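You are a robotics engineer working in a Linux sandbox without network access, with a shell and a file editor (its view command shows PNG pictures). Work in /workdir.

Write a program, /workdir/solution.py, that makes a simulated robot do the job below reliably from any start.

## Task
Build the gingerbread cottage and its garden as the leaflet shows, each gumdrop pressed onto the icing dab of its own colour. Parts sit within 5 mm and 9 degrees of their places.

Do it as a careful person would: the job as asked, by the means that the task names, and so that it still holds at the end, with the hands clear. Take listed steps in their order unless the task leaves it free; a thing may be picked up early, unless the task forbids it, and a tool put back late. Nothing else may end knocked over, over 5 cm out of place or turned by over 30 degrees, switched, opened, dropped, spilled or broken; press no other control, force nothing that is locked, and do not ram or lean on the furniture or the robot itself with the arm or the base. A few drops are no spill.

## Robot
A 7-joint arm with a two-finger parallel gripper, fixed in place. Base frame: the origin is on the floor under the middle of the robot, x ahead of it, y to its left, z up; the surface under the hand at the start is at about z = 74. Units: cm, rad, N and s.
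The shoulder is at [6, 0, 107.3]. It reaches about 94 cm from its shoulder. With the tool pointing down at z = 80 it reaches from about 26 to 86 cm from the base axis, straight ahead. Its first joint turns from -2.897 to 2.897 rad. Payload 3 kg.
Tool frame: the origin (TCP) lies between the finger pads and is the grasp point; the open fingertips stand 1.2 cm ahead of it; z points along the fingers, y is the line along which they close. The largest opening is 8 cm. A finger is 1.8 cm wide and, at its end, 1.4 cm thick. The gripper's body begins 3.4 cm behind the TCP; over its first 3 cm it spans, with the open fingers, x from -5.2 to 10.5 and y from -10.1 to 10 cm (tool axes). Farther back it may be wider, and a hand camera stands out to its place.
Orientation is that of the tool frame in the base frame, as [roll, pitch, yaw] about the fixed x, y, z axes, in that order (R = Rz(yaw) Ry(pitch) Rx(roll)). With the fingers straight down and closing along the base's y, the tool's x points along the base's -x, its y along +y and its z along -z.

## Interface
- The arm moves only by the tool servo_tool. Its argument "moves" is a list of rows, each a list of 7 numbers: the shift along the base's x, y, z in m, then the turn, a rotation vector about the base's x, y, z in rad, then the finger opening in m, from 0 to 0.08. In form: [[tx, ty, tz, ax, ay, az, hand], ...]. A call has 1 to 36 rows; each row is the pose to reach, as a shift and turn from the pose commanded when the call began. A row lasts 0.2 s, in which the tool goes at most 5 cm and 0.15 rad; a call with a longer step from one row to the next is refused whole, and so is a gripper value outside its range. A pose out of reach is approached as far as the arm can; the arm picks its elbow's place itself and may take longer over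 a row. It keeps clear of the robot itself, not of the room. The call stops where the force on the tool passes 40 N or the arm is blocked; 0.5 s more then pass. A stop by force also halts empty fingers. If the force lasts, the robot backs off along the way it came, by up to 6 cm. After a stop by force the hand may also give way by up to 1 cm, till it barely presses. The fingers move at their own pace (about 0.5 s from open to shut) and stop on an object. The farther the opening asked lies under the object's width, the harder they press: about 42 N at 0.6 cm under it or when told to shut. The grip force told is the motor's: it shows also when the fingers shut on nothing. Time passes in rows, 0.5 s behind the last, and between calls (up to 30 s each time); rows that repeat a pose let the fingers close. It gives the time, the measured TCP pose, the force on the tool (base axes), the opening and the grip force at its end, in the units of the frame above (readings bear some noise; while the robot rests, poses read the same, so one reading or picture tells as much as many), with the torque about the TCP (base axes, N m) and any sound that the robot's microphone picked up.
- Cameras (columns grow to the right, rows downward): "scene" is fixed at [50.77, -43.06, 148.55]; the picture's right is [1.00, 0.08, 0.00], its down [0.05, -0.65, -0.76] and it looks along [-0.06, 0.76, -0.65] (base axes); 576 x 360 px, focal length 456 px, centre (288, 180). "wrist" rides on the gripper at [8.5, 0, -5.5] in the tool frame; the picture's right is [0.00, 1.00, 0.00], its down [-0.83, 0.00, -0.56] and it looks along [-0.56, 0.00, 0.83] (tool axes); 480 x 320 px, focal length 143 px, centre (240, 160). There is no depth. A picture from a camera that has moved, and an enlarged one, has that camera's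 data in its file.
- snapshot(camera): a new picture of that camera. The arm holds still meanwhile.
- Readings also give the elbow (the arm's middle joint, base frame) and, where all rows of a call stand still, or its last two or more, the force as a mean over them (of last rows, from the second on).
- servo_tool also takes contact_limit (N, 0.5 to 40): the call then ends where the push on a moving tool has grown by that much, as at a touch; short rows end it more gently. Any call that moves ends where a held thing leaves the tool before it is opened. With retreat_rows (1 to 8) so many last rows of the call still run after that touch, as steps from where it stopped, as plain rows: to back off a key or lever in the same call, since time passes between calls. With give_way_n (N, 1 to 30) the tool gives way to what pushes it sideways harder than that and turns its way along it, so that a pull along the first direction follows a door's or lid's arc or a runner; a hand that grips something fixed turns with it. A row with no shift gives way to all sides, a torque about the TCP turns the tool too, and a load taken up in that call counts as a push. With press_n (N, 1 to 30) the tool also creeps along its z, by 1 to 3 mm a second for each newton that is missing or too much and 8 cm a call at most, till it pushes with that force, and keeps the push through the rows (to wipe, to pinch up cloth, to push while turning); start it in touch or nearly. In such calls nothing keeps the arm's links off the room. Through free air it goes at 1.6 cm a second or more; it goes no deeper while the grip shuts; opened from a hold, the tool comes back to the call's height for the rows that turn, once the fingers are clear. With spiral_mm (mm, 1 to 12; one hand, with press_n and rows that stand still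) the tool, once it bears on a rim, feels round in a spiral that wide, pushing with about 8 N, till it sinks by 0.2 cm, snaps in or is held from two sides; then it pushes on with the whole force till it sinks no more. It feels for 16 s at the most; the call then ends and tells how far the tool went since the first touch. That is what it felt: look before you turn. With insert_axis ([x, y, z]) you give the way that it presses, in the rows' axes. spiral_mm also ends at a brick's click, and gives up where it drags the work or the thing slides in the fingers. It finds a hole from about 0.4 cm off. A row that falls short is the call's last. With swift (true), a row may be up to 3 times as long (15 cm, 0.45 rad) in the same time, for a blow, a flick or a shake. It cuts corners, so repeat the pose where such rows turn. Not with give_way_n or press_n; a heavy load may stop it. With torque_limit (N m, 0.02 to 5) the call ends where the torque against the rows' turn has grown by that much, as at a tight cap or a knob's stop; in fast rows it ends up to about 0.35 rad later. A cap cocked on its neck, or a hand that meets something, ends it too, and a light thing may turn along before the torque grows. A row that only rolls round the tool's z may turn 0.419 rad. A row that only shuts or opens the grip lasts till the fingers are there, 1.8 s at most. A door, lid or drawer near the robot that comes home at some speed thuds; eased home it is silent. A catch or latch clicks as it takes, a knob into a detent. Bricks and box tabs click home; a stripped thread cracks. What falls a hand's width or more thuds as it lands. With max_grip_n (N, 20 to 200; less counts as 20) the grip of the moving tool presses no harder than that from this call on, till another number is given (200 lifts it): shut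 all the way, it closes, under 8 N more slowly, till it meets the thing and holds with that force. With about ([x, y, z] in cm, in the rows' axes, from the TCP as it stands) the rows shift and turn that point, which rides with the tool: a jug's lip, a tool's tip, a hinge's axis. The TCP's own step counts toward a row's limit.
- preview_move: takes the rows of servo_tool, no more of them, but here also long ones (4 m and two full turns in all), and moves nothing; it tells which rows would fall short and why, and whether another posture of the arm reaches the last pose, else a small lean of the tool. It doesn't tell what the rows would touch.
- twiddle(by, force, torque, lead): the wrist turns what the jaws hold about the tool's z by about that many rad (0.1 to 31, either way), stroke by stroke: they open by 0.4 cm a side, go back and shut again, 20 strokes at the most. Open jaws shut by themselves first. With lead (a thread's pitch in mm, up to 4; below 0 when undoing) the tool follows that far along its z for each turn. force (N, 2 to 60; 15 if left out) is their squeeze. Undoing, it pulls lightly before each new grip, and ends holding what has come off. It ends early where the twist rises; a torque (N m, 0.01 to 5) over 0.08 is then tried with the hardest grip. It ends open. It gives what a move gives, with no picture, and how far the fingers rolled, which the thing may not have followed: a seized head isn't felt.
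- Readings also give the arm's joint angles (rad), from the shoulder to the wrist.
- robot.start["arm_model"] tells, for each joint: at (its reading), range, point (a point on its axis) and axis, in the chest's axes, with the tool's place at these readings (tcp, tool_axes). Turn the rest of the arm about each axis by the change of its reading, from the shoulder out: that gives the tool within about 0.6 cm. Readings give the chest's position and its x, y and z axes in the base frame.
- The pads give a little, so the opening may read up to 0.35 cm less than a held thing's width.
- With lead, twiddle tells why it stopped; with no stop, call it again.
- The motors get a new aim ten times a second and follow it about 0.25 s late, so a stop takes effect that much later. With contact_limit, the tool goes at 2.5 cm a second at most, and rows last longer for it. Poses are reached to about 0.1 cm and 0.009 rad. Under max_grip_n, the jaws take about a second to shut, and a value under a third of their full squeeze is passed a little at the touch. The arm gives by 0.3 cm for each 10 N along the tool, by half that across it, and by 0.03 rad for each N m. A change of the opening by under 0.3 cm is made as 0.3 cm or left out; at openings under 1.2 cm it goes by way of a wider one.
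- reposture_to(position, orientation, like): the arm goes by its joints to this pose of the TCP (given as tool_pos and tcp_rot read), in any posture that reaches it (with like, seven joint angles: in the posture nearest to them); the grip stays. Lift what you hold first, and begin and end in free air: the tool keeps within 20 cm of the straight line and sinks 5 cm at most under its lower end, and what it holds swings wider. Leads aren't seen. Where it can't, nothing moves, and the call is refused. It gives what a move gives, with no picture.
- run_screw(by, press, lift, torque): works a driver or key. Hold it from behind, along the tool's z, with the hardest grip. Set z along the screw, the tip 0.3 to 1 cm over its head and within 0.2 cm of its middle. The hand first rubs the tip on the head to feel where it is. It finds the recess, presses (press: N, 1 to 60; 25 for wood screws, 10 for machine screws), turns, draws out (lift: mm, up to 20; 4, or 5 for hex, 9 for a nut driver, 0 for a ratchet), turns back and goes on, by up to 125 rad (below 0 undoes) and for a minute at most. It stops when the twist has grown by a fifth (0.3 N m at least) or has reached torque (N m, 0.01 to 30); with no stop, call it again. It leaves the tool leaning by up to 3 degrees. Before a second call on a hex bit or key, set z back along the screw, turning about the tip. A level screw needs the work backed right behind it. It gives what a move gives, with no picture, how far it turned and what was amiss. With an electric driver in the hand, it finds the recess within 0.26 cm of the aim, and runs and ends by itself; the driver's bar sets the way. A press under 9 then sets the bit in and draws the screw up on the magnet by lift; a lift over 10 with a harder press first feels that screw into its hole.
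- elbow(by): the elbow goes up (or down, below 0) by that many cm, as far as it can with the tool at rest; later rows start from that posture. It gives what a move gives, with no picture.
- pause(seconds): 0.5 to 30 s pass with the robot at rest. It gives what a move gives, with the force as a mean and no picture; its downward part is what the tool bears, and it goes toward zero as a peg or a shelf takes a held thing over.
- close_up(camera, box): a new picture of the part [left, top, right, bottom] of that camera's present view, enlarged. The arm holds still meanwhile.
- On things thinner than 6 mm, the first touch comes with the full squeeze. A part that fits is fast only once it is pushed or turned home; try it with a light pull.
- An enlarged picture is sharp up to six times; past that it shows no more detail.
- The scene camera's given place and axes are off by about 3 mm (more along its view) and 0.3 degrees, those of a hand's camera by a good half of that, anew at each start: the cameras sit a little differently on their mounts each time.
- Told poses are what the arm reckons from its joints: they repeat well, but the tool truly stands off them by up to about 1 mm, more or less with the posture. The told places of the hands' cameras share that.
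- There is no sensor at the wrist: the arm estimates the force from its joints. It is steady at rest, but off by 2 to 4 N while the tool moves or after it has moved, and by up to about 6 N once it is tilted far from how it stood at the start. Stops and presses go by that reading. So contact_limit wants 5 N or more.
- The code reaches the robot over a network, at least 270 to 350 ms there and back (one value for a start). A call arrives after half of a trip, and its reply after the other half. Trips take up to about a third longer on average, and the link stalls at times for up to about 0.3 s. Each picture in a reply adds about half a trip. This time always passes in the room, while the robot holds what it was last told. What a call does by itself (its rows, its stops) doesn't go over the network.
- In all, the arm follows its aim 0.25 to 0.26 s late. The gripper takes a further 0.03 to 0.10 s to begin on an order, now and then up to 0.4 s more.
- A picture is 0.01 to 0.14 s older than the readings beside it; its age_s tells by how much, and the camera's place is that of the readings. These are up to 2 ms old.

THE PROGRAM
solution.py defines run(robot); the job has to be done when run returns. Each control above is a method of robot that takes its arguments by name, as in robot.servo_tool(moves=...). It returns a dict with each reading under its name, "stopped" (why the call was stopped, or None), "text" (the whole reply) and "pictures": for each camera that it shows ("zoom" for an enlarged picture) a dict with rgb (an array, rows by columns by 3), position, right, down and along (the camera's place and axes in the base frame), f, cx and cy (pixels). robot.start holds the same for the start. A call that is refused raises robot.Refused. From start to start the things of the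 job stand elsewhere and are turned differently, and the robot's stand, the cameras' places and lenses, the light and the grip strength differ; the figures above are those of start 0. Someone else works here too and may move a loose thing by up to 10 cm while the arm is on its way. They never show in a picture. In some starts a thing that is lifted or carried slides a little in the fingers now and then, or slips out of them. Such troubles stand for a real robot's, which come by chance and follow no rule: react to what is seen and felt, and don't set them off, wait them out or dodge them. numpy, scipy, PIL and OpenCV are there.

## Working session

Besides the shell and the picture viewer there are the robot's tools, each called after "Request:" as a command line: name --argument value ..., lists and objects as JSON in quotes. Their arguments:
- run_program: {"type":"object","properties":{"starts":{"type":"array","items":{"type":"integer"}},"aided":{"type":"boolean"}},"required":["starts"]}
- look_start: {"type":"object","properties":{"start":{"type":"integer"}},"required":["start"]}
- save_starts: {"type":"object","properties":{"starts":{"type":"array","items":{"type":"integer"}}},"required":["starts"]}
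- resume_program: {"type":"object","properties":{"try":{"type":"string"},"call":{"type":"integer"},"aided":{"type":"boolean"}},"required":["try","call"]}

Start 0 reads:
clock: 0.0
tool_pos: [30.59, 46.9, 108.67]
tcp_rot: [-3.141, 0.0, 3.142]
contact_force: [0.0, 0.0, 0.0]
ft_torque: [0.0, 0.0, 0.0]
finger_gap: 8.0
finger_force: 0.2
joint angles: [1.056, -0.066, 0.031, 2.105, 0.002, 1.103, 1.087]
elbow: [8.82, 5.51, 139.39]
chest position: [-0.01, -0.01, 107.29]
chest axes: [[1.0, 0.0, 0.0], [0.0, 1.0, 0.0], [0.0, 0.0, 1.0]]
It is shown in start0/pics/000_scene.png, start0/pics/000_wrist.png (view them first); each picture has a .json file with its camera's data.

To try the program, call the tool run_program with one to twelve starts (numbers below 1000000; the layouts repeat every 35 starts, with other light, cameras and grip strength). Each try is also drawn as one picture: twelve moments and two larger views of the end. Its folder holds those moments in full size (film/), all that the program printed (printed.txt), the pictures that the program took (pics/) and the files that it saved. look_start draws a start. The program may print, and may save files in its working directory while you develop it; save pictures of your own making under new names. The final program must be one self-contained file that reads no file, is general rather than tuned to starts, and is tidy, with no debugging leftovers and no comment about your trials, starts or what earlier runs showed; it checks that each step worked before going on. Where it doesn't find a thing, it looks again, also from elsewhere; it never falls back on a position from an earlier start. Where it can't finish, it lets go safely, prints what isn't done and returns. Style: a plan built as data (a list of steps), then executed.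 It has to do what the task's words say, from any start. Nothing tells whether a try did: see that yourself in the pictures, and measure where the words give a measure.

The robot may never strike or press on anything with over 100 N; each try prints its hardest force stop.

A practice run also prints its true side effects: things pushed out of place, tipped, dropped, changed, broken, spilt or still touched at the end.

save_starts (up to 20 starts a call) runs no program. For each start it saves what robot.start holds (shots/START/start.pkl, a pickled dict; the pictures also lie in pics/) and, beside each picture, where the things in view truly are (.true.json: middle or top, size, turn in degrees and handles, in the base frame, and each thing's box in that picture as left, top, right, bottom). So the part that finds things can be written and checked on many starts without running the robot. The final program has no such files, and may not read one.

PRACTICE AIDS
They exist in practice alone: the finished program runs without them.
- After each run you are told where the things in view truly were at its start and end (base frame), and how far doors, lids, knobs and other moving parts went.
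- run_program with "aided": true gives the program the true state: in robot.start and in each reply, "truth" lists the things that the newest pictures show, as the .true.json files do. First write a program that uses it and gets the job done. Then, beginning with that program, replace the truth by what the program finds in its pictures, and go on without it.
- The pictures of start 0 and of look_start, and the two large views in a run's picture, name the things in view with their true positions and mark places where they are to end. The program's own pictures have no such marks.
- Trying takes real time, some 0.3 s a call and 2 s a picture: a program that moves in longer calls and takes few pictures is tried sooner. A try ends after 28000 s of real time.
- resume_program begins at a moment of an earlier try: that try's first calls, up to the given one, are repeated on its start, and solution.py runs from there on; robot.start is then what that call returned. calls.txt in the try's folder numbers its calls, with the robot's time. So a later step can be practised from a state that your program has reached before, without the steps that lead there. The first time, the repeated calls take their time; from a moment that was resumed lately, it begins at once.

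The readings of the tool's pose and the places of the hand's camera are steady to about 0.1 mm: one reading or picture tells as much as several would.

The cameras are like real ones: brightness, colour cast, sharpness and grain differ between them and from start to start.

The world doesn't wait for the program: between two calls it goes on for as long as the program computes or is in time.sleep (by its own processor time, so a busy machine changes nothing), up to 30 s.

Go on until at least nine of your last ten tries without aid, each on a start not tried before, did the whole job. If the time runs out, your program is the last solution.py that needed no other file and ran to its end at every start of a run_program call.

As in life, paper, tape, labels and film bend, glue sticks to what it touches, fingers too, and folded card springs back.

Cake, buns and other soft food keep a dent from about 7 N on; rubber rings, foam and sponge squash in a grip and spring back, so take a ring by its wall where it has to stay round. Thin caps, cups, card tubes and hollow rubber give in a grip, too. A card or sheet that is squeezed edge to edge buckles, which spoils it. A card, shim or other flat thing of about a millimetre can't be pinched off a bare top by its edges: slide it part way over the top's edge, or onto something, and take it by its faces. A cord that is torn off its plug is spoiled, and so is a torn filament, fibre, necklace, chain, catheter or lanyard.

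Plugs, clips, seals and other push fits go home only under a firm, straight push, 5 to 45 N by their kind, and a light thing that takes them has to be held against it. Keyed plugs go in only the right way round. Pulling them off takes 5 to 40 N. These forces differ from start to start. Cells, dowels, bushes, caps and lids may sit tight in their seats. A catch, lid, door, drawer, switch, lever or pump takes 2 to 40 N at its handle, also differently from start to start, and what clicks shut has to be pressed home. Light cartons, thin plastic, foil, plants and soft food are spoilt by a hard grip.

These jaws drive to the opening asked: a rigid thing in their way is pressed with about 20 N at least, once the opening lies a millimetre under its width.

```bash
cd /workdir; ls -laR . | head -50; cat start0/pics/*.json; nproc; free -g
```

```text
.:
total 16
drwxr-xr-x  4 agent agent 4096 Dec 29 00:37 .
drwxr-xr-x 22 root  root  4096 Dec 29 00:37 ..
drwxr-xr-x  2 agent agent 4096 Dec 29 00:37 pics
drwxr-xr-x  3 agent agent 4096 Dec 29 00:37 start0

./pics:
total 8
drwxr-xr-x 2 agent agent 4096 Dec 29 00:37 .
drwxr-xr-x 4 agent agent 4096 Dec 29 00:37 ..

./start0:
total 12
drwxr-xr-x 3 agent agent 4096 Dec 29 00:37 .
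drwxr-xr-x 4 agent agent 4096 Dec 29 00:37 ..
drwxr-xr-x 2 agent agent 4096 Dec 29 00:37 pics

./start0/pics:
total 580
drwxr-xr-x 2 agent agent   4096 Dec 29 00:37 .
drwxr-xr-x 3 agent agent   4096 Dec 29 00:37 ..
-rw-r--r-- 1 agent agent    196 Jan  1  1970 000_scene.json
-rw-r--r-- 1 agent agent 318668 Jan  1  1970 000_scene.png
-rw-r--r-- 1 agent agent    191 Jan  1  1970 000_wrist.json
-rw-r--r-- 1 agent agent 255963 Jan  1  1970 000_wrist.png
{"position": [50.77, -43.06, 148.55], "right": [0.9968, 0.0798, 0.0], "down": [0.0519, -0.6488, -0.7592], "along": [-0.0606, 0.7567, -0.6509], "f": 456.0, "cx": 288.0, "cy": 180.0, "age_s": 0.059}{"position": [22.0, 46.99, 114.22], "right": [0.0015, 1.0, -0.0004], "down": [0.827, -0.001, 0.5622], "along": [0.5622, -0.0012, -0.827], "f": 143.4, "cx": 240.0, "cy": 160.0, "age_s": 0.038}2
               total        used        free      shared  buff/cache   available
Mem:               3           0           3           0           0           3
Swap:              0           0           0
```

View /workdir/start0/pics/000_scene.png

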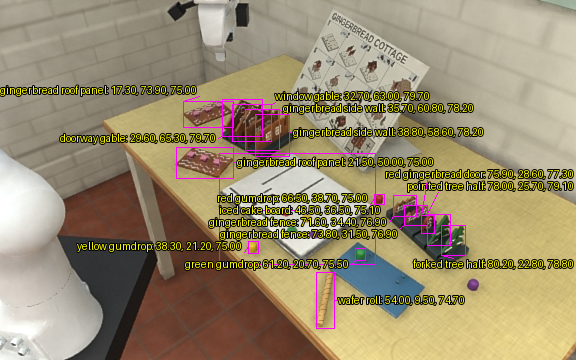

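View /workdir/start0/pics/000_wrist.png

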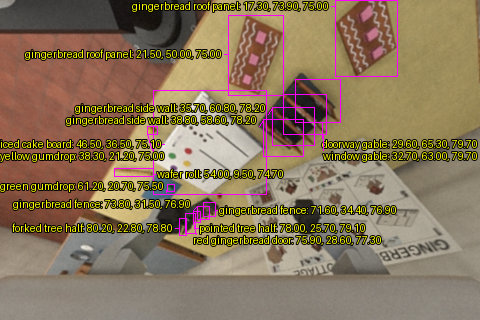

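Request:
save_starts --starts '[0,1,2,3,4,5,6,7,8,9,10,11,12,13,14,15,16,17,18,19]'

```text
shots/0: start.pkl, pics/000_scene.true.json, pics/000_wrist.true.json
shots/1: start.pkl, pics/000_scene.true.json, pics/000_wrist.true.json
shots/2: start.pkl, pics/000_scene.true.json, pics/000_wrist.true.json
shots/3: start.pkl, pics/000_scene.true.json, pics/000_wrist.true.json
shots/4: start.pkl, pics/000_scene.true.json, pics/000_wrist.true.json
shots/5: start.pkl, pics/000_scene.true.json, pics/000_wrist.true.json
shots/6: start.pkl, pics/000_scene.true.json, pics/000_wrist.true.json
shots/7: start.pkl, pics/000_scene.true.json, pics/000_wrist.true.json
shots/8: start.pkl, pics/000_scene.true.json, pics/000_wrist.true.json
shots/9: start.pkl, pics/000_scene.true.json, pics/000_wrist.true.json
shots/10: start.pkl, pics/000_scene.true.json, pics/000_wrist.true.json
shots/11: start.pkl, pics/000_scene.true.json, pics/000_wrist.true.json
shots/12: start.pkl, pics/000_scene.true.json, pics/000_wrist.true.json
shots/13: start.pkl, pics/000_scene.true.json, pics/000_wrist.true.json
shots/14: start.pkl, pics/000_scene.true.json, pics/000_wrist.true.json
shots/15: start.pkl, pics/000_scene.true.json, pics/000_wrist.true.json
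shots/16: start.pkl, pics/000_scene.true.json, pics/000_wrist.true.json
shots/17: start.pkl, pics/000_scene.true.json, pics/000_wrist.true.json
shots/18: start.pkl, pics/000_scene.true.json, pics/000_wrist.true.json
shots/19: start.pkl, pics/000_scene.true.json, pics/000_wrist.true.json
```

```bash
cd /workdir; ls -R shots | head -30; cat shots/0/pics/*scene.true.json; python3 -V; pip list 2>/dev/null
```

```text
shots:
0
1
10
11
12
13
14
15
16
17
18
19
2
3
4
5
6
7
8
9

shots/0:
pics
start.pkl

shots/0/pics:
000_scene.json
000_scene.png
000_scene.true.json
{"time_s": 0.0, "things": [{"name": "iced cake board", "centre": [46.5, 36.5, 75.1], "size": [29.0, 24.0, 2.2], "yaw": -43.0, "tilt": 0, "foot_top_z": [74.0, 76.2], "box": [219, 153, 375, 264]}, {"name": "gingerbread side wall", "centre": [35.7, 60.8, 78.2], "size": [12.8, 0.6, 6.9], "yaw": 54.0, "tilt": 0, "foot_top_z": [74.8, 81.7], "box": [245, 109, 279, 150]}, {"name": "doorway gable", "centre": [29.6, 65.3, 79.7], "size": [15.6, 0.6, 9.8], "yaw": 54.0, "tilt": 0, "foot_top_z": [74.8, 84.6], "box": [222, 99, 262, 136]}, {"name": "gingerbread roof panel", "centre": [21.5, 50.0, 75.0], "size": [8.3, 12.8, 2.0], "yaw": -109.0, "tilt": 0, "foot_top_z": [74.0, 76.0], "box": [176, 147, 233, 178]}, {"name": "gingerbread fence", "centre": [71.6, 34.4, 76.9], "size": [6.0, 0.6, 4.2], "yaw": 36.0, "tilt": 0, "foot_top_z": [74.8, 79.0], "box": [393, 195, 416, 216]}, {"name": "gingerbread side wall", "centre": [38.8, 58.6, 78.2], "size": [12.8, 0.6, 6.9], "yaw": 54.0, "tilt": 0, "foot_top_z": [74.8, 81.7], "box": [255, 114, 289, 156]}, {"name": "window gable", "centre": [32.7, 63.0, 79.7], "size": [15.6, 0.6, 9.8], "yaw": 54.0, "tilt": 0, "foot_top_z": [74.8, 84.6], "box": [232, 104, 271, 141]}, {"name": "gingerbread roof panel",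 "centre": [17.3, 73.9, 75.0], "size": [8.3, 12.8, 2.0], "yaw": -48.0, "tilt": 0, "foot_top_z": [74.0, 76.0], "box": [183, 101, 233, 127]}, {"name": "gingerbread fence", "centre": [73.8, 31.5, 76.9], "size": [6.0, 0.6, 4.2], "yaw": 36.0, "tilt": 0, "foot_top_z": [74.8, 79.0], "box": [404, 205, 427, 225]}, {"name": "forked tree half", "centre": [80.2, 22.8, 78.8], "size": [6.4, 0.6, 8.0], "yaw": 36.0, "tilt": 0, "foot_top_z": [74.8, 82.8], "box": [441, 225, 465, 255]}, {"name": "pointed tree half", "centre": [78.0, 25.7, 79.1], "size": [6.4, 0.6, 8.6], "yaw": 36.0, "tilt": 0, "foot_top_z": [74.8, 83.4], "box": [427, 214, 450, 245]}, {"name": "red gingerbread door", "centre": [75.9, 28.6, 77.3], "size": [2.4, 0.6, 5.1], "yaw": 36.0, "tilt": 0, "foot_top_z": [74.8, 79.9], "box": [421, 215, 434, 233]}, {"name": "wafer roll", "centre": [54.0, 9.5, 74.7], "size": [1.4, 12.0, 1.4], "yaw": -9.0, "tilt": 0, "foot_top_z": [74.0, 75.4], "box": [316, 272, 334, 328]}, {"name": "red gumdrop", "centre": [66.5, 38.7, 75.0], "size": [2.1, 2.1, 2.0], "yaw": -114.0, "tilt": 0, "foot_top_z": [74.0, 75.9], "box": [374, 194, 384, 204]}, {"name": "yellow gumdrop", "centre": [38.3, 21.2, 75.0], "size": [2.1, 2.1, 2.0], "yaw": -45.0, "tilt": 0, "foot_top_z": [74.0, 75.9], "box": [248, 241, 258, 253]}, {"name": "green gumdrop", "centre": [61.2, 20.7, 75.5], "size": [2.1, 2.1, 2.0], "yaw": 50.0, "tilt": 0, "foot_top_z": [74.5, 76.4], "box": [355, 248, 365, 260]}]}Python 3.13.15
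```

```bash
cd /workdir; python3 -c "
import pickle
d=pickle.load(open('shots/0/start.pkl','rb'))
for k,v in d.items():
    if k!='pictures': print(k,v)
import cv2,numpy,scipy; print(cv2.__version__,numpy.__version__,scipy.__version__)
"
python3 -c "
from PIL import Image
W=Image.new('RGB',(576*3,360*4))
for i in range(12):
    W.paste(Image.open(f'/workdir/shots/{i}/pics/000_scene.png'),((i%3)*576,(i//3)*360))
W.save('/workdir/pics/m0.png')
"; python3 -c "import matplotlib" ; python3 -c "import torch"; python3 -c "import sklearn"; which gcc g++
```

```text
stopped None
text clock: 0.0
tool_pos: [30.59, 46.9, 108.67]
tcp_rot: [-3.141, 0.0, 3.142]
contact_force: [0.0, 0.0, 0.0]
ft_torque: [0.0, 0.0, 0.0]
finger_gap: 8.0
finger_force: 0.2
joint angles: [1.056, -0.066, 0.031, 2.105, 0.002, 1.103, 1.087]
elbow: [8.82, 5.51, 139.39]
chest position: [-0.01, -0.01, 107.29]
chest axes: [[1.0, 0.0, 0.0], [0.0, 1.0, 0.0], [0.0, 0.0, 1.0]]
clock 0.0
tool_pos [30.59, 46.9, 108.67]
tcp_rot [-3.141, 0.0, 3.142]
contact_force [0.0, 0.0, 0.0]
ft_torque [0.0, 0.0, 0.0]
finger_gap 8.0
finger_force 0.2
joint angles [1.056, -0.066, 0.031, 2.105, 0.002, 1.103, 1.087]
elbow [8.82, 5.51, 139.39]
chest position [-0.01, -0.01, 107.29]
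chest axes [[1.0, 0.0, 0.0], [0.0, 1.0, 0.0], [0.0, 0.0, 1.0]]
arm_model {'at': [1.05592, -0.06545, 0.03159, 2.10522, 0.00227, 1.10218, 1.08682], 'range': [[-2.86234, 2.86234], [-1.72788, 1.72788], [-2.86234, 2.86234], [0.10472, 3.03687], [-2.86234, 2.86234], [-0.57596, 3.12414], [-3.64774, 2.07694]], 'point': [[6.0, 0.0, 0.0], [6.0, 0.0, 0.0], [4.98, -1.8, 31.53], [8.81, 5.49, 32.07], [26.48, 39.11, 22.08], [26.48, 39.11, 22.08], [30.57, 46.9, 11.37]], 'axis': [[0.0, 0.0, 1.0], [-0.8704, 0.4924, 0.0], [-0.0322, -0.057, 0.9979], [-0.8855, 0.4647, -0.0021], [0.4154, 0.7894, -0.4519], [-0.885, 0.4656, 0.0], [-0.0002, -0.0003, -1.0]], 'slides': [False, False, False, False, False, False, False], 'tcp': [30.57, 46.89, 1.37], 'tool_axes': [[-1.0, 0.0004, 0.0002], [0.0004, 1.0, -0.0003], [-0.0002, -0.0003, -1.0]]}
4.12.0 2.3.5 1.16.1Traceback (most recent call last):
  File "<string>", line 1, in <module>
    import matplotlib
ModuleNotFoundError: No module named 'matplotlib'
Traceback (most recent call last):
  File "<string>", line 1, in <module>
    import torch
ModuleNotFoundError: No module named 'torch'
Traceback (most recent call last):
  File "<string>", line 1, in <module>
    import sklearn
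ModuleNotFoundError: No module named 'sklearn'
which: no gcc in (/usr/local/sbin:/usr/local/bin:/usr/sbin:/usr/bin:/sbin:/bin)
which: no g++ in (/usr/local/sbin:/usr/local/bin:/usr/sbin:/usr/bin:/sbin:/bin)
```

View /workdir/pics/m0.png

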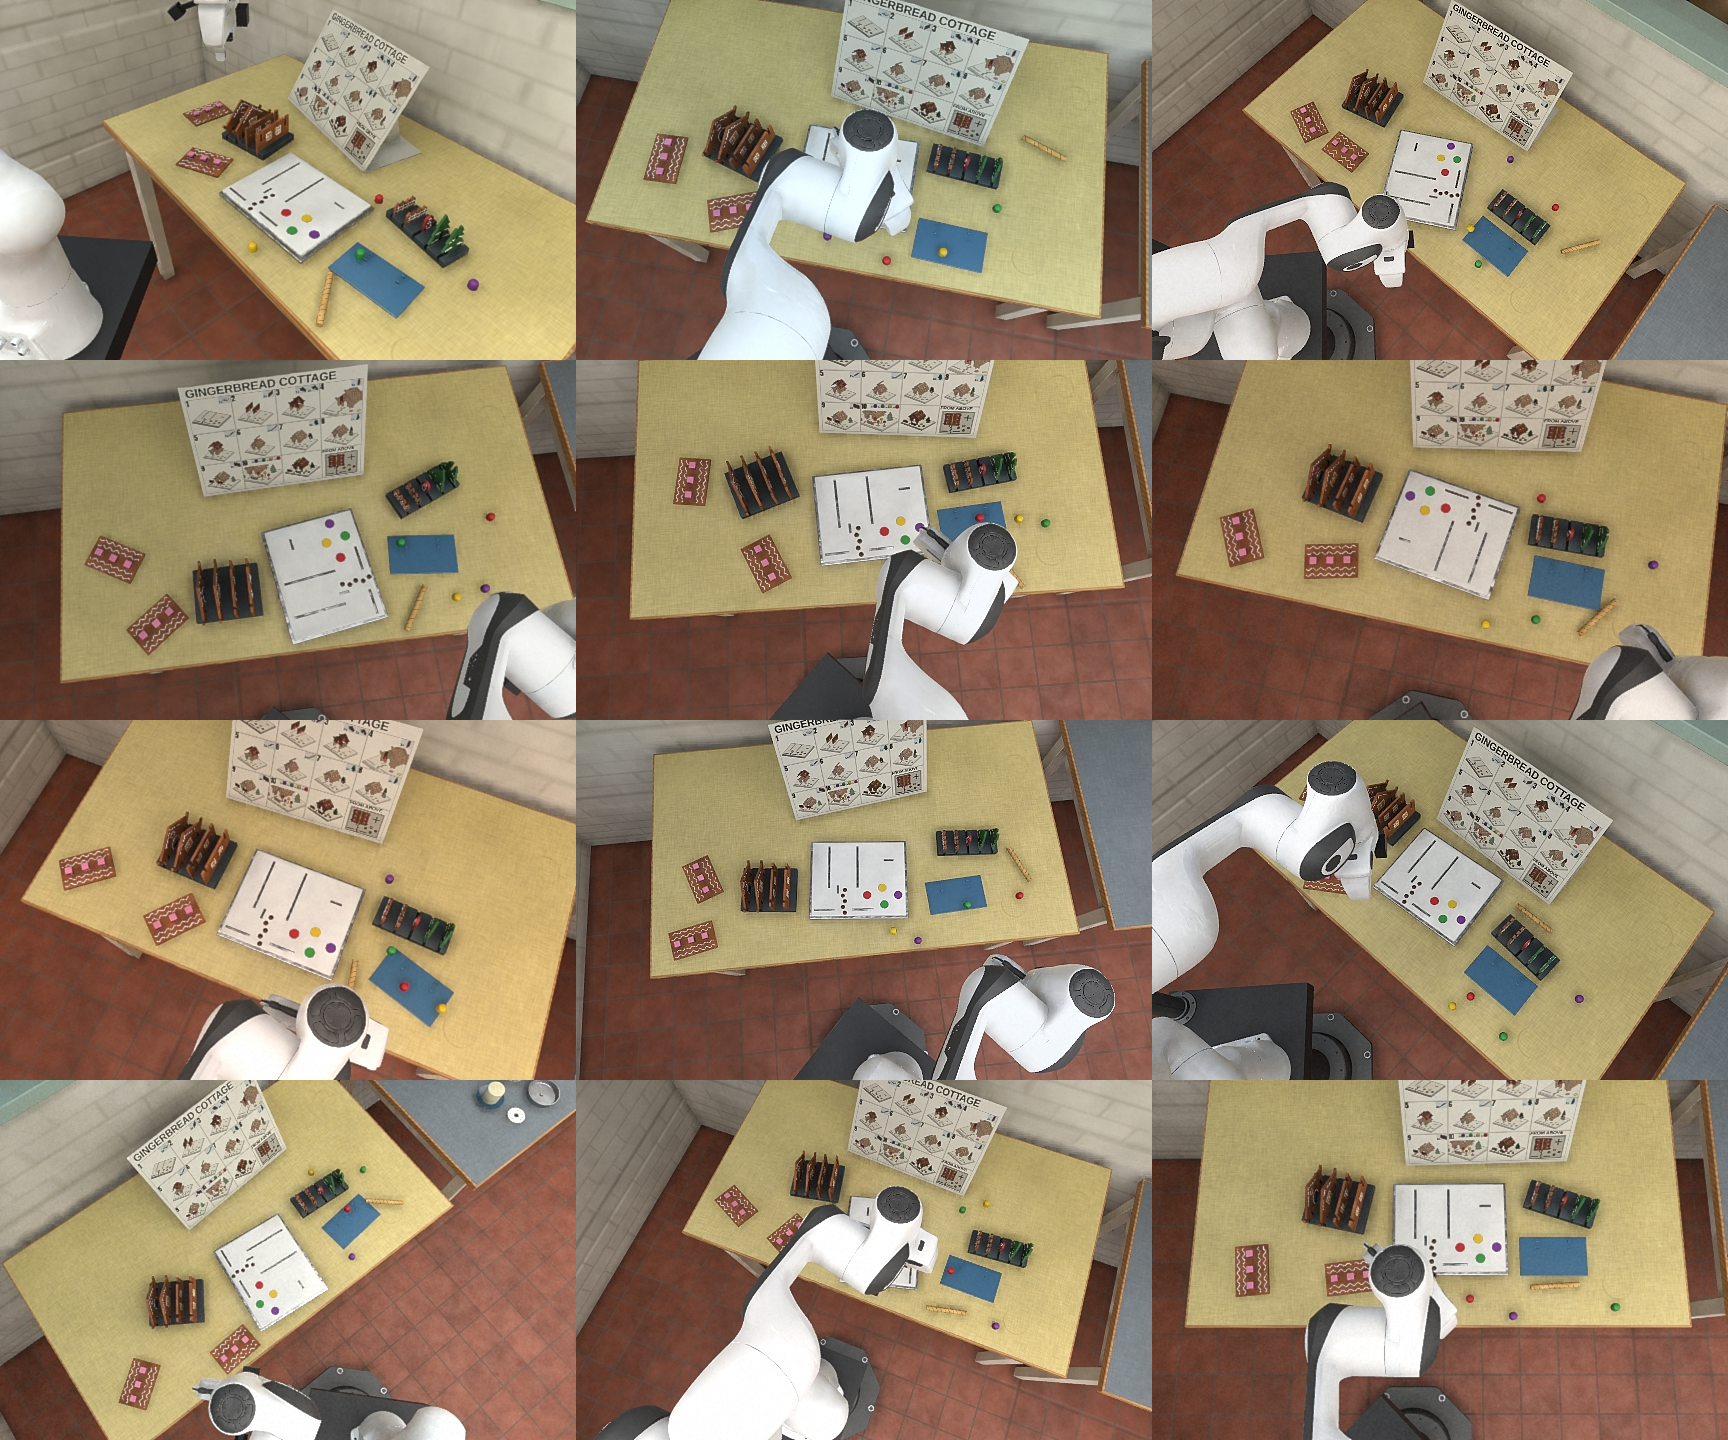

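Request:
save_starts --starts '[20,21,22,23,24,25,26,27,28,29,30,31,32,33,34]'

```text
shots/20: start.pkl, pics/000_scene.true.json, pics/000_wrist.true.json
shots/21: start.pkl, pics/000_scene.true.json, pics/000_wrist.true.json
shots/22: start.pkl, pics/000_scene.true.json, pics/000_wrist.true.json
shots/23: start.pkl, pics/000_scene.true.json, pics/000_wrist.true.json
shots/24: start.pkl, pics/000_scene.true.json, pics/000_wrist.true.json
shots/25: start.pkl, pics/000_scene.true.json, pics/000_wrist.true.json
shots/26: start.pkl, pics/000_scene.true.json, pics/000_wrist.true.json
shots/27: start.pkl, pics/000_scene.true.json, pics/000_wrist.true.json
shots/28: start.pkl, pics/000_scene.true.json, pics/000_wrist.true.json
shots/29: start.pkl, pics/000_scene.true.json, pics/000_wrist.true.json
shots/30: start.pkl, pics/000_scene.true.json, pics/000_wrist.true.json
shots/31: start.pkl, pics/000_scene.true.json, pics/000_wrist.true.json
shots/32: start.pkl, pics/000_scene.true.json, pics/000_wrist.true.json
shots/33: start.pkl, pics/000_scene.true.json, pics/000_wrist.true.json
shots/34: start.pkl, pics/000_scene.true.json, pics/000_wrist.true.json
```

```bash
cd /workdir; cat > solution.py <<'E'
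import numpy as np
def run(robot):
    for b in ([175,0,375,140],[180,15,280,85],[270,5,370,75],[190,70,290,140],[270,60,370,130],[255,140,395,290],[185,185,275,270],[380,90,470,165],[80,165,200,300]):
        r=robot.close_up(camera="scene",box=b)
        print(r['text'], r['pictures']['zoom']['rgb'].shape)
E
```

```text
(no output)
```

Request:
run_program --starts '[3]' --aided true

```text
start 3: the program ran to its end; ended at 4 s after 9 calls; force stops 0; side effects: none; picture: runs/003_start3/film.png
truly, at the start (base frame, cm): iced cake board middle [48.3, 31.2, 75.1], turned 54.0 degrees; gingerbread side wall middle [31.5, 45.2, 78.2], turned 45.0 degrees; doorway gable middle [26.1, 50.6, 79.7], turned 45.0 degrees; gingerbread roof panel middle [19.4, 74.3, 75.0], turned 16.0 degrees; gingerbread fence middle [75.1, 26.8, 76.9], turned 68.0 degrees; gingerbread side wall middle [34.2, 42.6, 78.2], turned 45.0 degrees; window gable middle [28.8, 47.9, 79.7], turned 45.0 degrees; gingerbread roof panel middle [14.1, 55.1, 75.0], turned -98.0 degrees; gingerbread fence middle [78.5, 25.4, 76.9], turned 68.0 degrees; forked tree half middle [88.5, 21.4, 78.8], turned 68.0 degrees; pointed tree half middle [85.1, 22.7, 79.1], turned 68.0 degrees; red gingerbread door middle [81.8, 24.1, 77.3], turned 68.0 degrees; wafer roll middle [55.4, 8.4, 74.7], turned -78.0 degrees; red gumdrop middle [86.6, 6.3, 75.0], turned 88.0 degrees; yellow gumdrop middle [63.7, 2.0, 75.0], turned 125.0 degrees; green gumdrop middle [66.6, 20.6, 75.5], turned -11.0 degrees
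truly, at the end (base frame, cm): iced cake board middle [48.3, 31.2, 75.1], turned 54.0 degrees; gingerbread side wall middle [31.5, 45.2, 78.2], turned 45.0 degrees; doorway gable middle [26.1, 50.6, 79.7], turned 45.0 degrees; gingerbread roof panel middle [19.4, 74.3, 75.0], turned 16.0 degrees; gingerbread fence middle [75.1, 26.8, 76.9], turned 68.0 degrees; gingerbread side wall middle [34.2, 42.6, 78.2], turned 45.0 degrees; window gable middle [28.8, 47.9, 79.7], turned 45.0 degrees; gingerbread roof panel middle [14.1, 55.1, 75.0], turned -98.0 degrees; gingerbread fence middle [78.5, 25.4, 76.9], turned 68.0 degrees; forked tree half middle [88.5, 21.4, 78.8], turned 68.0 degrees; pointed tree half middle [85.1, 22.7, 79.1], turned 68.0 degrees; red gingerbread door middle [81.8, 24.1, 77.3], turned 68.0 degrees; wafer roll middle [55.4, 8.4, 74.7], turned -78.0 degrees; red gumdrop middle [86.6, 6.3, 75.0], turned 88.0 degrees; yellow gumdrop middle [63.7, 2.0, 75.0], turned 125.0 degrees; green gumdrop middle [66.6, 20.6, 75.5], turned -11.0 degrees
2.57 times; it has an f, cx and cy of its own (360, 576, 3)
5.14 times; it has an f, cx and cy of its own (360, 576, 3)
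5.14 times; it has an f, cx and cy of its own (360, 576, 3)
5.14 times; it has an f, cx and cy of its own (360, 576, 3)
5.14 times; it has an f, cx and cy of its own (360, 576, 3)
2.40 times; it has an f, cx and cy of its own (360, 576, 3)
4.24 times; it has an f, cx and cy of its own (360, 576, 3)
4.80 times; it has an f, cx and cy of its own (360, 576, 3)
2.67 times; it has an f, cx and cy of its own (360, 576, 3)
```

```bash
cd /workdir; ls -R runs/003_start3; cat runs/003_start3/calls.txt; python3 -c "
from PIL import Image
import glob
fs=sorted(glob.glob('runs/003_start3/pics/*zoom.png'))
print(fs)
W=Image.new('RGB',(576*3,360*3))
for i,f in enumerate(fs):
    W.paste(Image.open(f),((i%3)*576,(i//3)*360))
W.save('/workdir/pics/m0.png')
"
```

```text
runs/003_start3:
calls.txt
film
film.png
pics
printed.txt
solution.py

runs/003_start3/film:
00_0s.png
01_0s.png
02_0s.png
03_0s.png
04_0s.png
05_0s.png
06_4s.png
07_4s.png
08_4s.png
09_4s.png
10_4s.png
11_4s.png

runs/003_start3/pics:
000_scene.json
000_scene.png
000_wrist.json
000_wrist.png
001_zoom.json
001_zoom.png
002_zoom.json
002_zoom.png
003_zoom.json
003_zoom.png
004_zoom.json
004_zoom.png
005_zoom.json
005_zoom.png
006_zoom.json
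006_zoom.png
007_zoom.json
007_zoom.png
008_zoom.json
008_zoom.png
009_zoom.json
009_zoom.png
1 0.2 s close_up
2 0.6 s close_up
3 1.1 s close_up
4 1.6 s close_up
5 2.0 s close_up
6 2.5 s close_up
7 3.0 s close_up
8 3.4 s close_up
9 3.9 s close_up
['runs/003_start3/pics/001_zoom.png', 'runs/003_start3/pics/002_zoom.png', 'runs/003_start3/pics/003_zoom.png', 'runs/003_start3/pics/004_zoom.png', 'runs/003_start3/pics/005_zoom.png', 'runs/003_start3/pics/006_zoom.png', 'runs/003_start3/pics/007_zoom.png', 'runs/003_start3/pics/008_zoom.png', 'runs/003_start3/pics/009_zoom.png']
```

View /workdir/pics/m0.png

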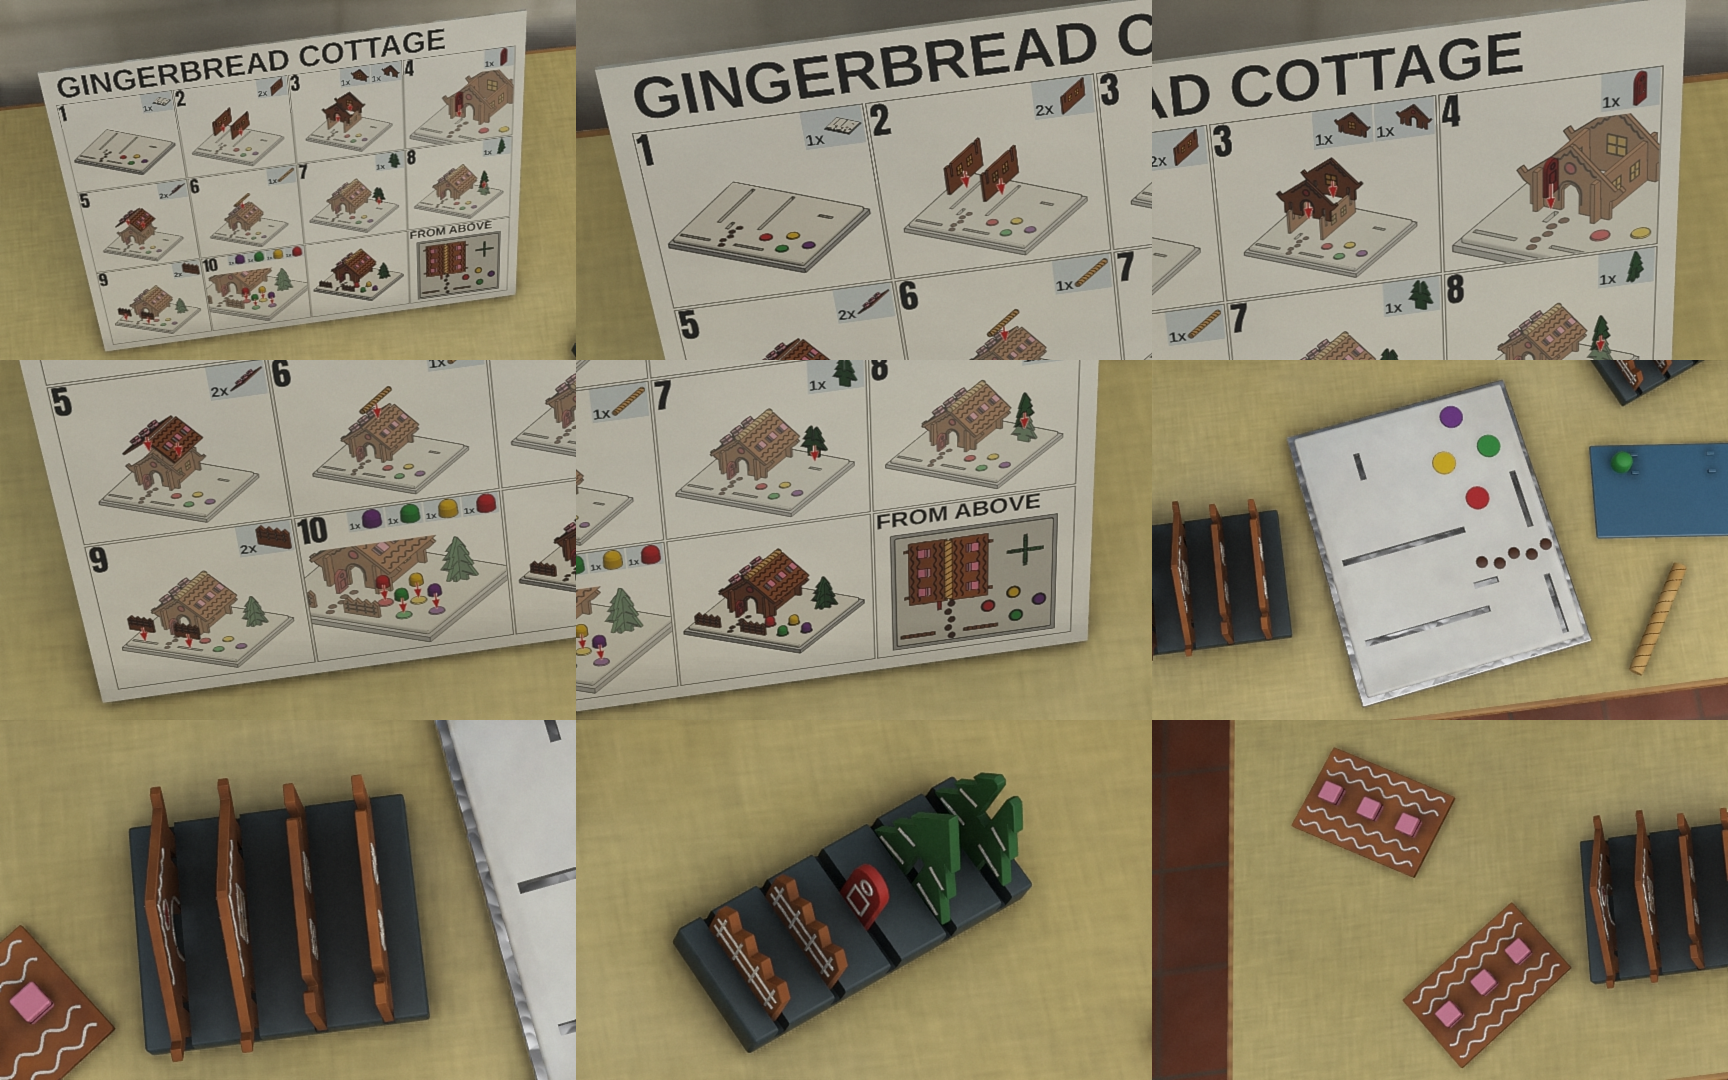

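View /workdir/runs/003_start3/film.png

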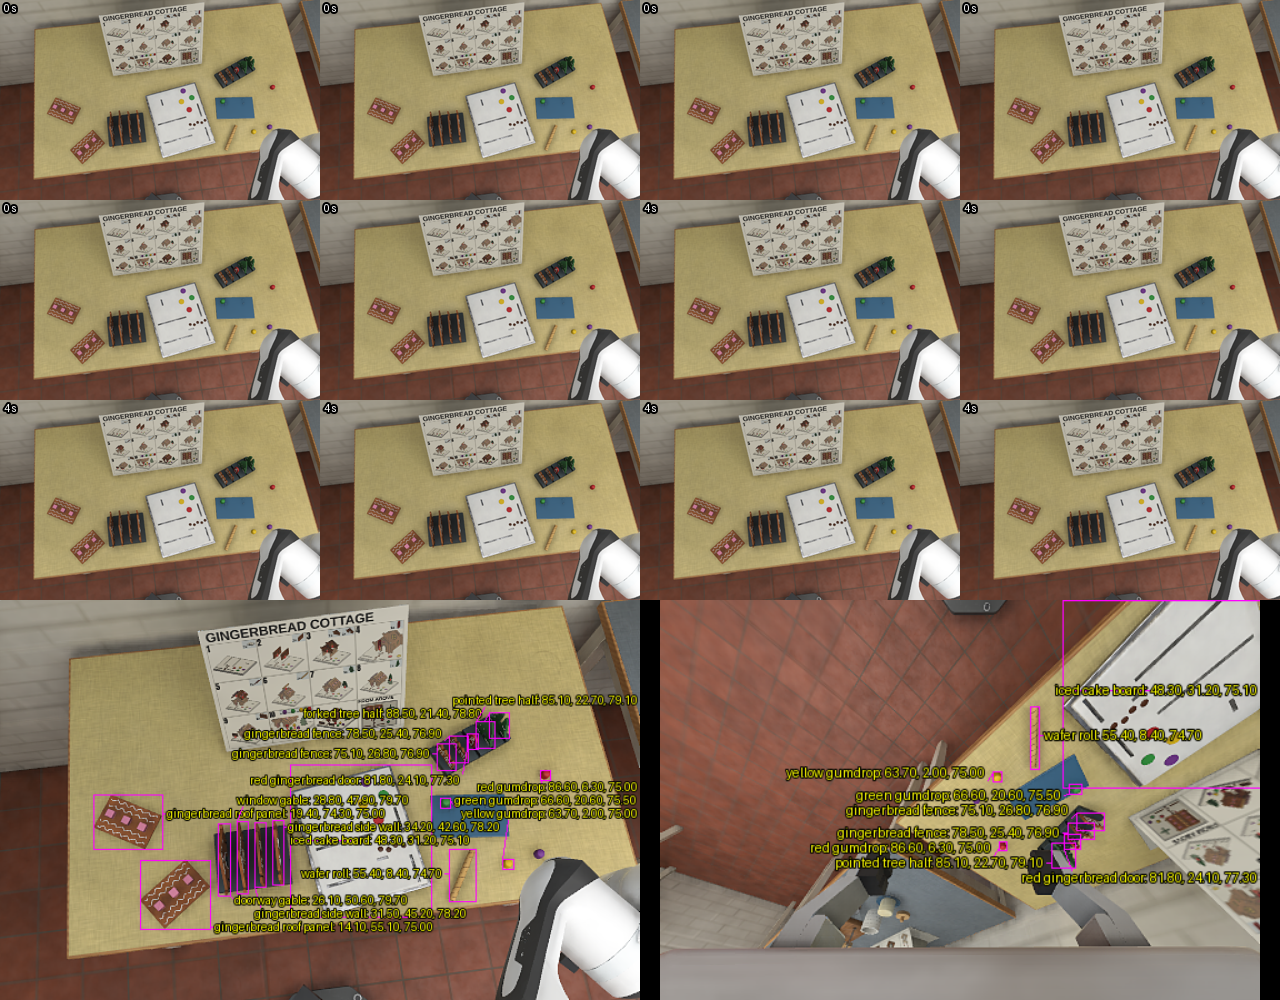

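```bash
cd /workdir; cat > stats.py <<'E'
import json,pickle,numpy as np
for s in range(35):
    T={}
    d=pickle.load(open(f'shots/{s}/start.pkl','rb'))
    th=json.load(open(f'shots/{s}/pics/000_scene.true.json'))['things']
    th2=json.load(open(f'shots/{s}/pics/000_wrist.true.json'))['things']
    seen=set(); out=[]
    for t in th+th2:
        k=(t['name'],tuple(t['centre']))
        if k in seen: continue
        seen.add(k); out.append(t)
    sh=np.array(d['arm_model']['point'][0])+np.array(d['chest position'])
    def f(n):
        return ' '.join('%d/%d/%d'%(np.hypot(t['centre'][0]-sh[0],t['centre'][1]),np.degrees(np.arctan2(t['centre'][1],t['centre'][0]-sh[0])),t['yaw']) for t in out if n in t['name'])
    p=d['pictures']['scene']
    print(s,len(out),'sh',np.round(sh,0),'tz',[t['foot_top_z'][0] for t in out if 'board' in t['name']],'tool',np.round(d['tool_pos']),'| B',f('board'),'| dg',f('doorway'),'| roof',f('roof'),'| fork',f('forked'),'| waf',f('wafer'),'| gum',[int(np.hypot(t['centre'][0]-sh[0],t['centre'][1])) for t in out if 'gum' in t['name']],'cam',np.round(p['position']),round(p['f']),round(d['pictures']['wrist']['f']))
E
python3 stats.py
python3 -c "
from PIL import Image
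for k in (1,2):
  W=Image.new('RGB',(576*3,360*4))
  for i in range(12):
    if k*12+i<35: W.paste(Image.open(f'/workdir/shots/{k*12+i}/pics/000_scene.png'),((i%3)*576,(i//3)*360))
  W.save(f'/workdir/pics/m{k}.png')
"
```

```text
0 16 sh [  6.  -0. 107.] tz [74.0] tool [ 31.  47. 109.] | B 54/42/-43 | dg 69/70/54 | roof 52/72/-109 74/81/-48 | fork 77/17/36 | waf 48/11/-9 | gum [71, 38, 58] cam [ 51. -43. 149.] 456 143
1 16 sh [  6.   0. 107.] tz [74.0] tool [ 39.  23. 103.] | B 52/43/-44 | dg 65/75/28 | roof 45/79/66 67/89/138 | fork 68/14/40 | waf 83/10/24 | gum [35, 44, 62] cam [ 22.   0. 192.] 494 143
2 16 sh [  6.  -0. 107.] tz [74.0] tool [ 39.  14. 101.] | B 59/44/73 | dg 76/73/58 | roof 55/71/47 64/84/23 | fork 77/16/45 | waf 87/10/100 | gum [85, 59, 57] cam [ 47. -15. 217.] 494 143
3 16 sh [  6.  -0. 107.] tz [74.0] tool [ 54.  -6. 106.] | B 52/36/54 | dg 54/68/45 | roof 75/79/16 55/81/-98 | fork 85/14/68 | waf 50/9/-78 | gum [80, 57, 63] cam [ 22.  21. 195.] 494 143
4 16 sh [  6.   0. 107.] tz [74.0] tool [ 46.  12. 101.] | B 57/39/-42 | dg 70/68/64 | roof 50/70/160 80/75/-52 | fork 78/13/53 | waf 56/1/-13 | gum [63, 68, 71] cam [ 26.  18. 194.] 474 143
5 16 sh [  6.   0. 107.] tz [74.0] tool [ 53.   6. 106.] | B 63/54/127 | dg 81/77/35 | roof 61/80/58 77/94/163 | fork 72/24/47 | waf 57/15/97 | gum [76, 43, 48] cam [ 27.  30. 191.] 494 143
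6 16 sh [  6.  -0. 107.] tz [74.0] tool [ 44. -15. 101.] | B 64/0/-90 | dg 76/25/-2 | roof 57/26/-130 75/42/39 | fork 79/-26/-3 | waf 55/-19/99 | gum [64, 68, 68] cam [ 38. -11. 184.] 482 143
7 16 sh [  6.   0. 107.] tz [74.0] tool [ 39.  -4. 104.] | B 56/49/-51 | dg 67/77/39 | roof 69/96/-123 80/84/-24 | fork 73/15/41 | waf 71/6/158 | gum [63, 40, 52] cam [ 18.  21. 192.] 407 143
8 16 sh [  6.  -0. 107.] tz [74.0] tool [ 37.  39. 108.] | B 66/45/-41 | dg 79/69/47 | roof 53/73/78 83/81/156 | fork 76/16/40 | waf 80/25/46 | gum [54, 49, 60] cam [ 50.  -1. 189.] 437 143
9 16 sh [  6.  -0. 107.] tz [74.0] tool [ 16.  36. 102.] | B 57/41/-140 | dg 75/67/12 | roof 48/67/49 70/85/83 | fork 77/15/42 | waf 70/4/-175 | gum [68, 82, 81] cam [ 25.  29. 191.] 388 143
10 16 sh [  6.  -0. 107.] tz [74.0] tool [ 40.  -9. 105.] | B 47/-4/15 | dg 64/26/11 | roof 61/47/154 45/32/-116 | fork 73/-38/5 | waf 44/-41/-167 | gum [52, 77, 70] cam [ 16. -13. 185.] 370 143
11 16 sh [  6.   0. 107.] tz [74.0] tool [ 38.  31. 102.] | B 64/37/-45 | dg 75/64/33 | roof 53/62/52 66/82/-40 | fork 80/11/26 | waf 60/9/48 | gum [47, 48, 65] cam [ 35.  21. 188.] 456 143
12 16 sh [  6.  -0. 107.] tz [74.0] tool [ 45.   3. 107.] | B 57/54/145 | dg 79/81/28 | roof 56/85/41 72/96/-119 | fork 68/20/44 | waf 55/21/160 | gum [42, 75, 58] cam [ 20.  28. 191.] 460 143
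13 16 sh [  6.   0. 107.] tz [74.0] tool [  4.  41. 100.] | B 64/62/142 | dg 82/84/24 | roof 67/94/125 78/103/95 | fork 80/33/69 | waf 56/19/40 | gum [44, 39, 72] cam [ 15.  18. 187.] 401 143
14 16 sh [  6.  -0. 107.] tz [74.0] tool [  1.  53. 108.] | B 70/52/-44 | dg 81/78/43 | roof 61/78/55 83/91/-175 | fork 78/27/48 | waf 52/28/-132 | gum [50, 60, 66] cam [ 36.  29. 183.] 351 143
15 16 sh [  6.   0. 107.] tz [74.0] tool [ 46.  18. 100.] | B 52/54/116 | dg 73/80/45 | roof 58/84/41 77/91/-100 | fork 68/21/45 | waf 69/12/-41 | gum [59, 53, 72] cam [ -1.  48. 187.] 343 143
16 16 sh [  6.   0. 107.] tz [74.0] tool [  8.  38. 101.] | B 48/54/-131 | dg 71/83/34 | roof 51/88/-13 67/98/-131 | fork 70/19/59 | waf 56/20/-127 | gum [57, 52, 38] cam [ 33.  12. 189.] 450 143
17 16 sh [  6.   0. 107.] tz [74.0] tool [ 49.  -4. 105.] | B 61/46/-43 | dg 76/71/21 | roof 55/72/57 71/87/-91 | fork 74/19/45 | waf 70/7/-79 | gum [44, 78, 51] cam [  7.  21. 183.] 439 143
18 16 sh [  6.   0. 107.] tz [74.0] tool [ 38.  32. 106.] | B 68/47/-44 | dg 80/73/33 | roof 64/80/-42 77/86/-4 | fork 80/20/49 | waf 73/10/151 | gum [51, 56, 58] cam [ 39.   5. 187.] 366 143
19 16 sh [  6.   0. 107.] tz [74.0] tool [ 40.  13. 104.] | B 58/55/136 | dg 70/84/63 | roof 45/81/-141 71/99/92 | fork 68/22/17 | waf 38/35/144 | gum [34, 42, 39] cam [-20.  34. 216.] 494 143
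20 16 sh [  6.   0. 107.] tz [74.0] tool [ 40.  27. 105.] | B 45/8/6 | dg 69/34/-16 | roof 50/42/60 65/54/-65 | fork 64/-27/7 | waf 36/-25/160 | gum [48, 48, 52] cam [ 15.   1. 187.] 415 143
21 16 sh [  6.   0. 107.] tz [74.0] tool [ 12.  42. 102.] | B 64/41/-49 | dg 78/67/37 | roof 56/66/-36 67/87/99 | fork 82/14/33 | waf 65/0/0 | gum [63, 47, 57] cam [ 31.  20. 190.] 444 143
22 16 sh [  6.   0. 107.] tz [74.0] tool [ 38.  32. 109.] | B 55/40/54 | dg 71/70/41 | roof 48/68/-71 70/83/-114 | fork 73/13/38 | waf 56/1/66 | gum [73, 59, 53] cam [ 17.  19. 188.] 412 143
23 16 sh [  6.   0. 107.] tz [74.0] tool [  4.  38. 107.] | B 61/46/-48 | dg 79/70/23 | roof 57/73/21 83/83/-71 | fork 79/19/26 | waf 43/36/-130 | gum [54, 46, 54] cam [ 14.  41. 189.] 449 143
24 16 sh [  6.  -0. 107.] tz [74.0] tool [ 44.  21. 102.] | B 65/60/55 | dg 80/81/45 | roof 61/86/126 83/89/108 | fork 73/25/55 | waf 69/41/-47 | gum [79, 43, 49] cam [ 12.  41. 186.] 368 143
25 16 sh [  6.  -0. 107.] tz [74.0] tool [ 24.  40. 107.] | B 67/53/-39 | dg 77/77/47 | roof 58/81/57 73/89/-53 | fork 77/25/58 | waf 58/9/-89 | gum [46, 44, 60] cam [ 58.  10. 186.] 309 143
26 16 sh [  6.  -0. 107.] tz [74.0] tool [ 39.  33. 103.] | B 51/37/46 | dg 61/69/54 | roof 42/70/82 68/78/9 | fork 69/12/46 | waf 46/2/110 | gum [59, 56, 73] cam [ 13.  14. 187.] 417 143
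27 16 sh [  6.  -0. 107.] tz [74.0] tool [ 40.  10. 102.] | B 55/43/-136 | dg 68/70/19 | roof 44/70/45 50/91/55 | fork 68/17/42 | waf 59/8/135 | gum [48, 40, 77] cam [ 47.  -1. 182.] 358 143
28 16 sh [  6.   0. 107.] tz [74.0] tool [ 39.  24. 102.] | B 62/39/-128 | dg 80/66/64 | roof 62/65/43 69/80/-42 | fork 89/20/80 | waf 70/5/-8 | gum [53, 56, 76] cam [ 32.  18. 188.] 467 143
29 16 sh [  6.   0. 107.] tz [74.0] tool [ 36.  32. 103.] | B 53/46/-46 | dg 73/73/62 | roof 53/73/50 60/87/-85 | fork 73/16/41 | waf 54/3/44 | gum [38, 57, 69] cam [ 10.  -6. 215.] 494 143
30 16 sh [  6.   0. 107.] tz [74.0] tool [ 43.  22. 101.] | B 57/40/-43 | dg 66/70/55 | roof 42/72/47 54/87/110 | fork 74/10/22 | waf 39/24/-6 | gum [75, 54, 58] cam [ 36.   6. 186.] 396 143
31 16 sh [  6.   0. 107.] tz [74.0] tool [  5.  43. 101.] | B 64/50/-141 | dg 78/75/54 | roof 57/76/-153 80/87/-59 | fork 78/23/54 | waf 52/32/141 | gum [55, 45, 53] cam [ 30.  13. 180.] 428 143
32 16 sh [  6.   0. 107.] tz [74.0] tool [ 34.  41. 106.] | B 67/44/-53 | dg 83/70/37 | roof 63/69/33 69/85/42 | fork 80/18/45 | waf 54/24/-44 | gum [65, 86, 71] cam [ 22.  27. 183.] 422 143
33 16 sh [  6.  -0. 107.] tz [74.0] tool [  7.  43. 101.] | B 55/60/-45 | dg 79/84/35 | roof 59/88/-180 72/98/53 | fork 61/23/47 | waf 73/22/-107 | gum [68, 33, 45] cam [ 36.  13. 187.] 421 143
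34 16 sh [  6.  -0. 107.] tz [74.0] tool [ 42.   7. 109.] | B 51/48/-131 | dg 68/75/58 | roof 51/80/-84 76/86/150 | fork 75/17/52 | waf 66/5/-45 | gum [69, 49, 48] cam [ 33.  16. 192.] 432 143
```

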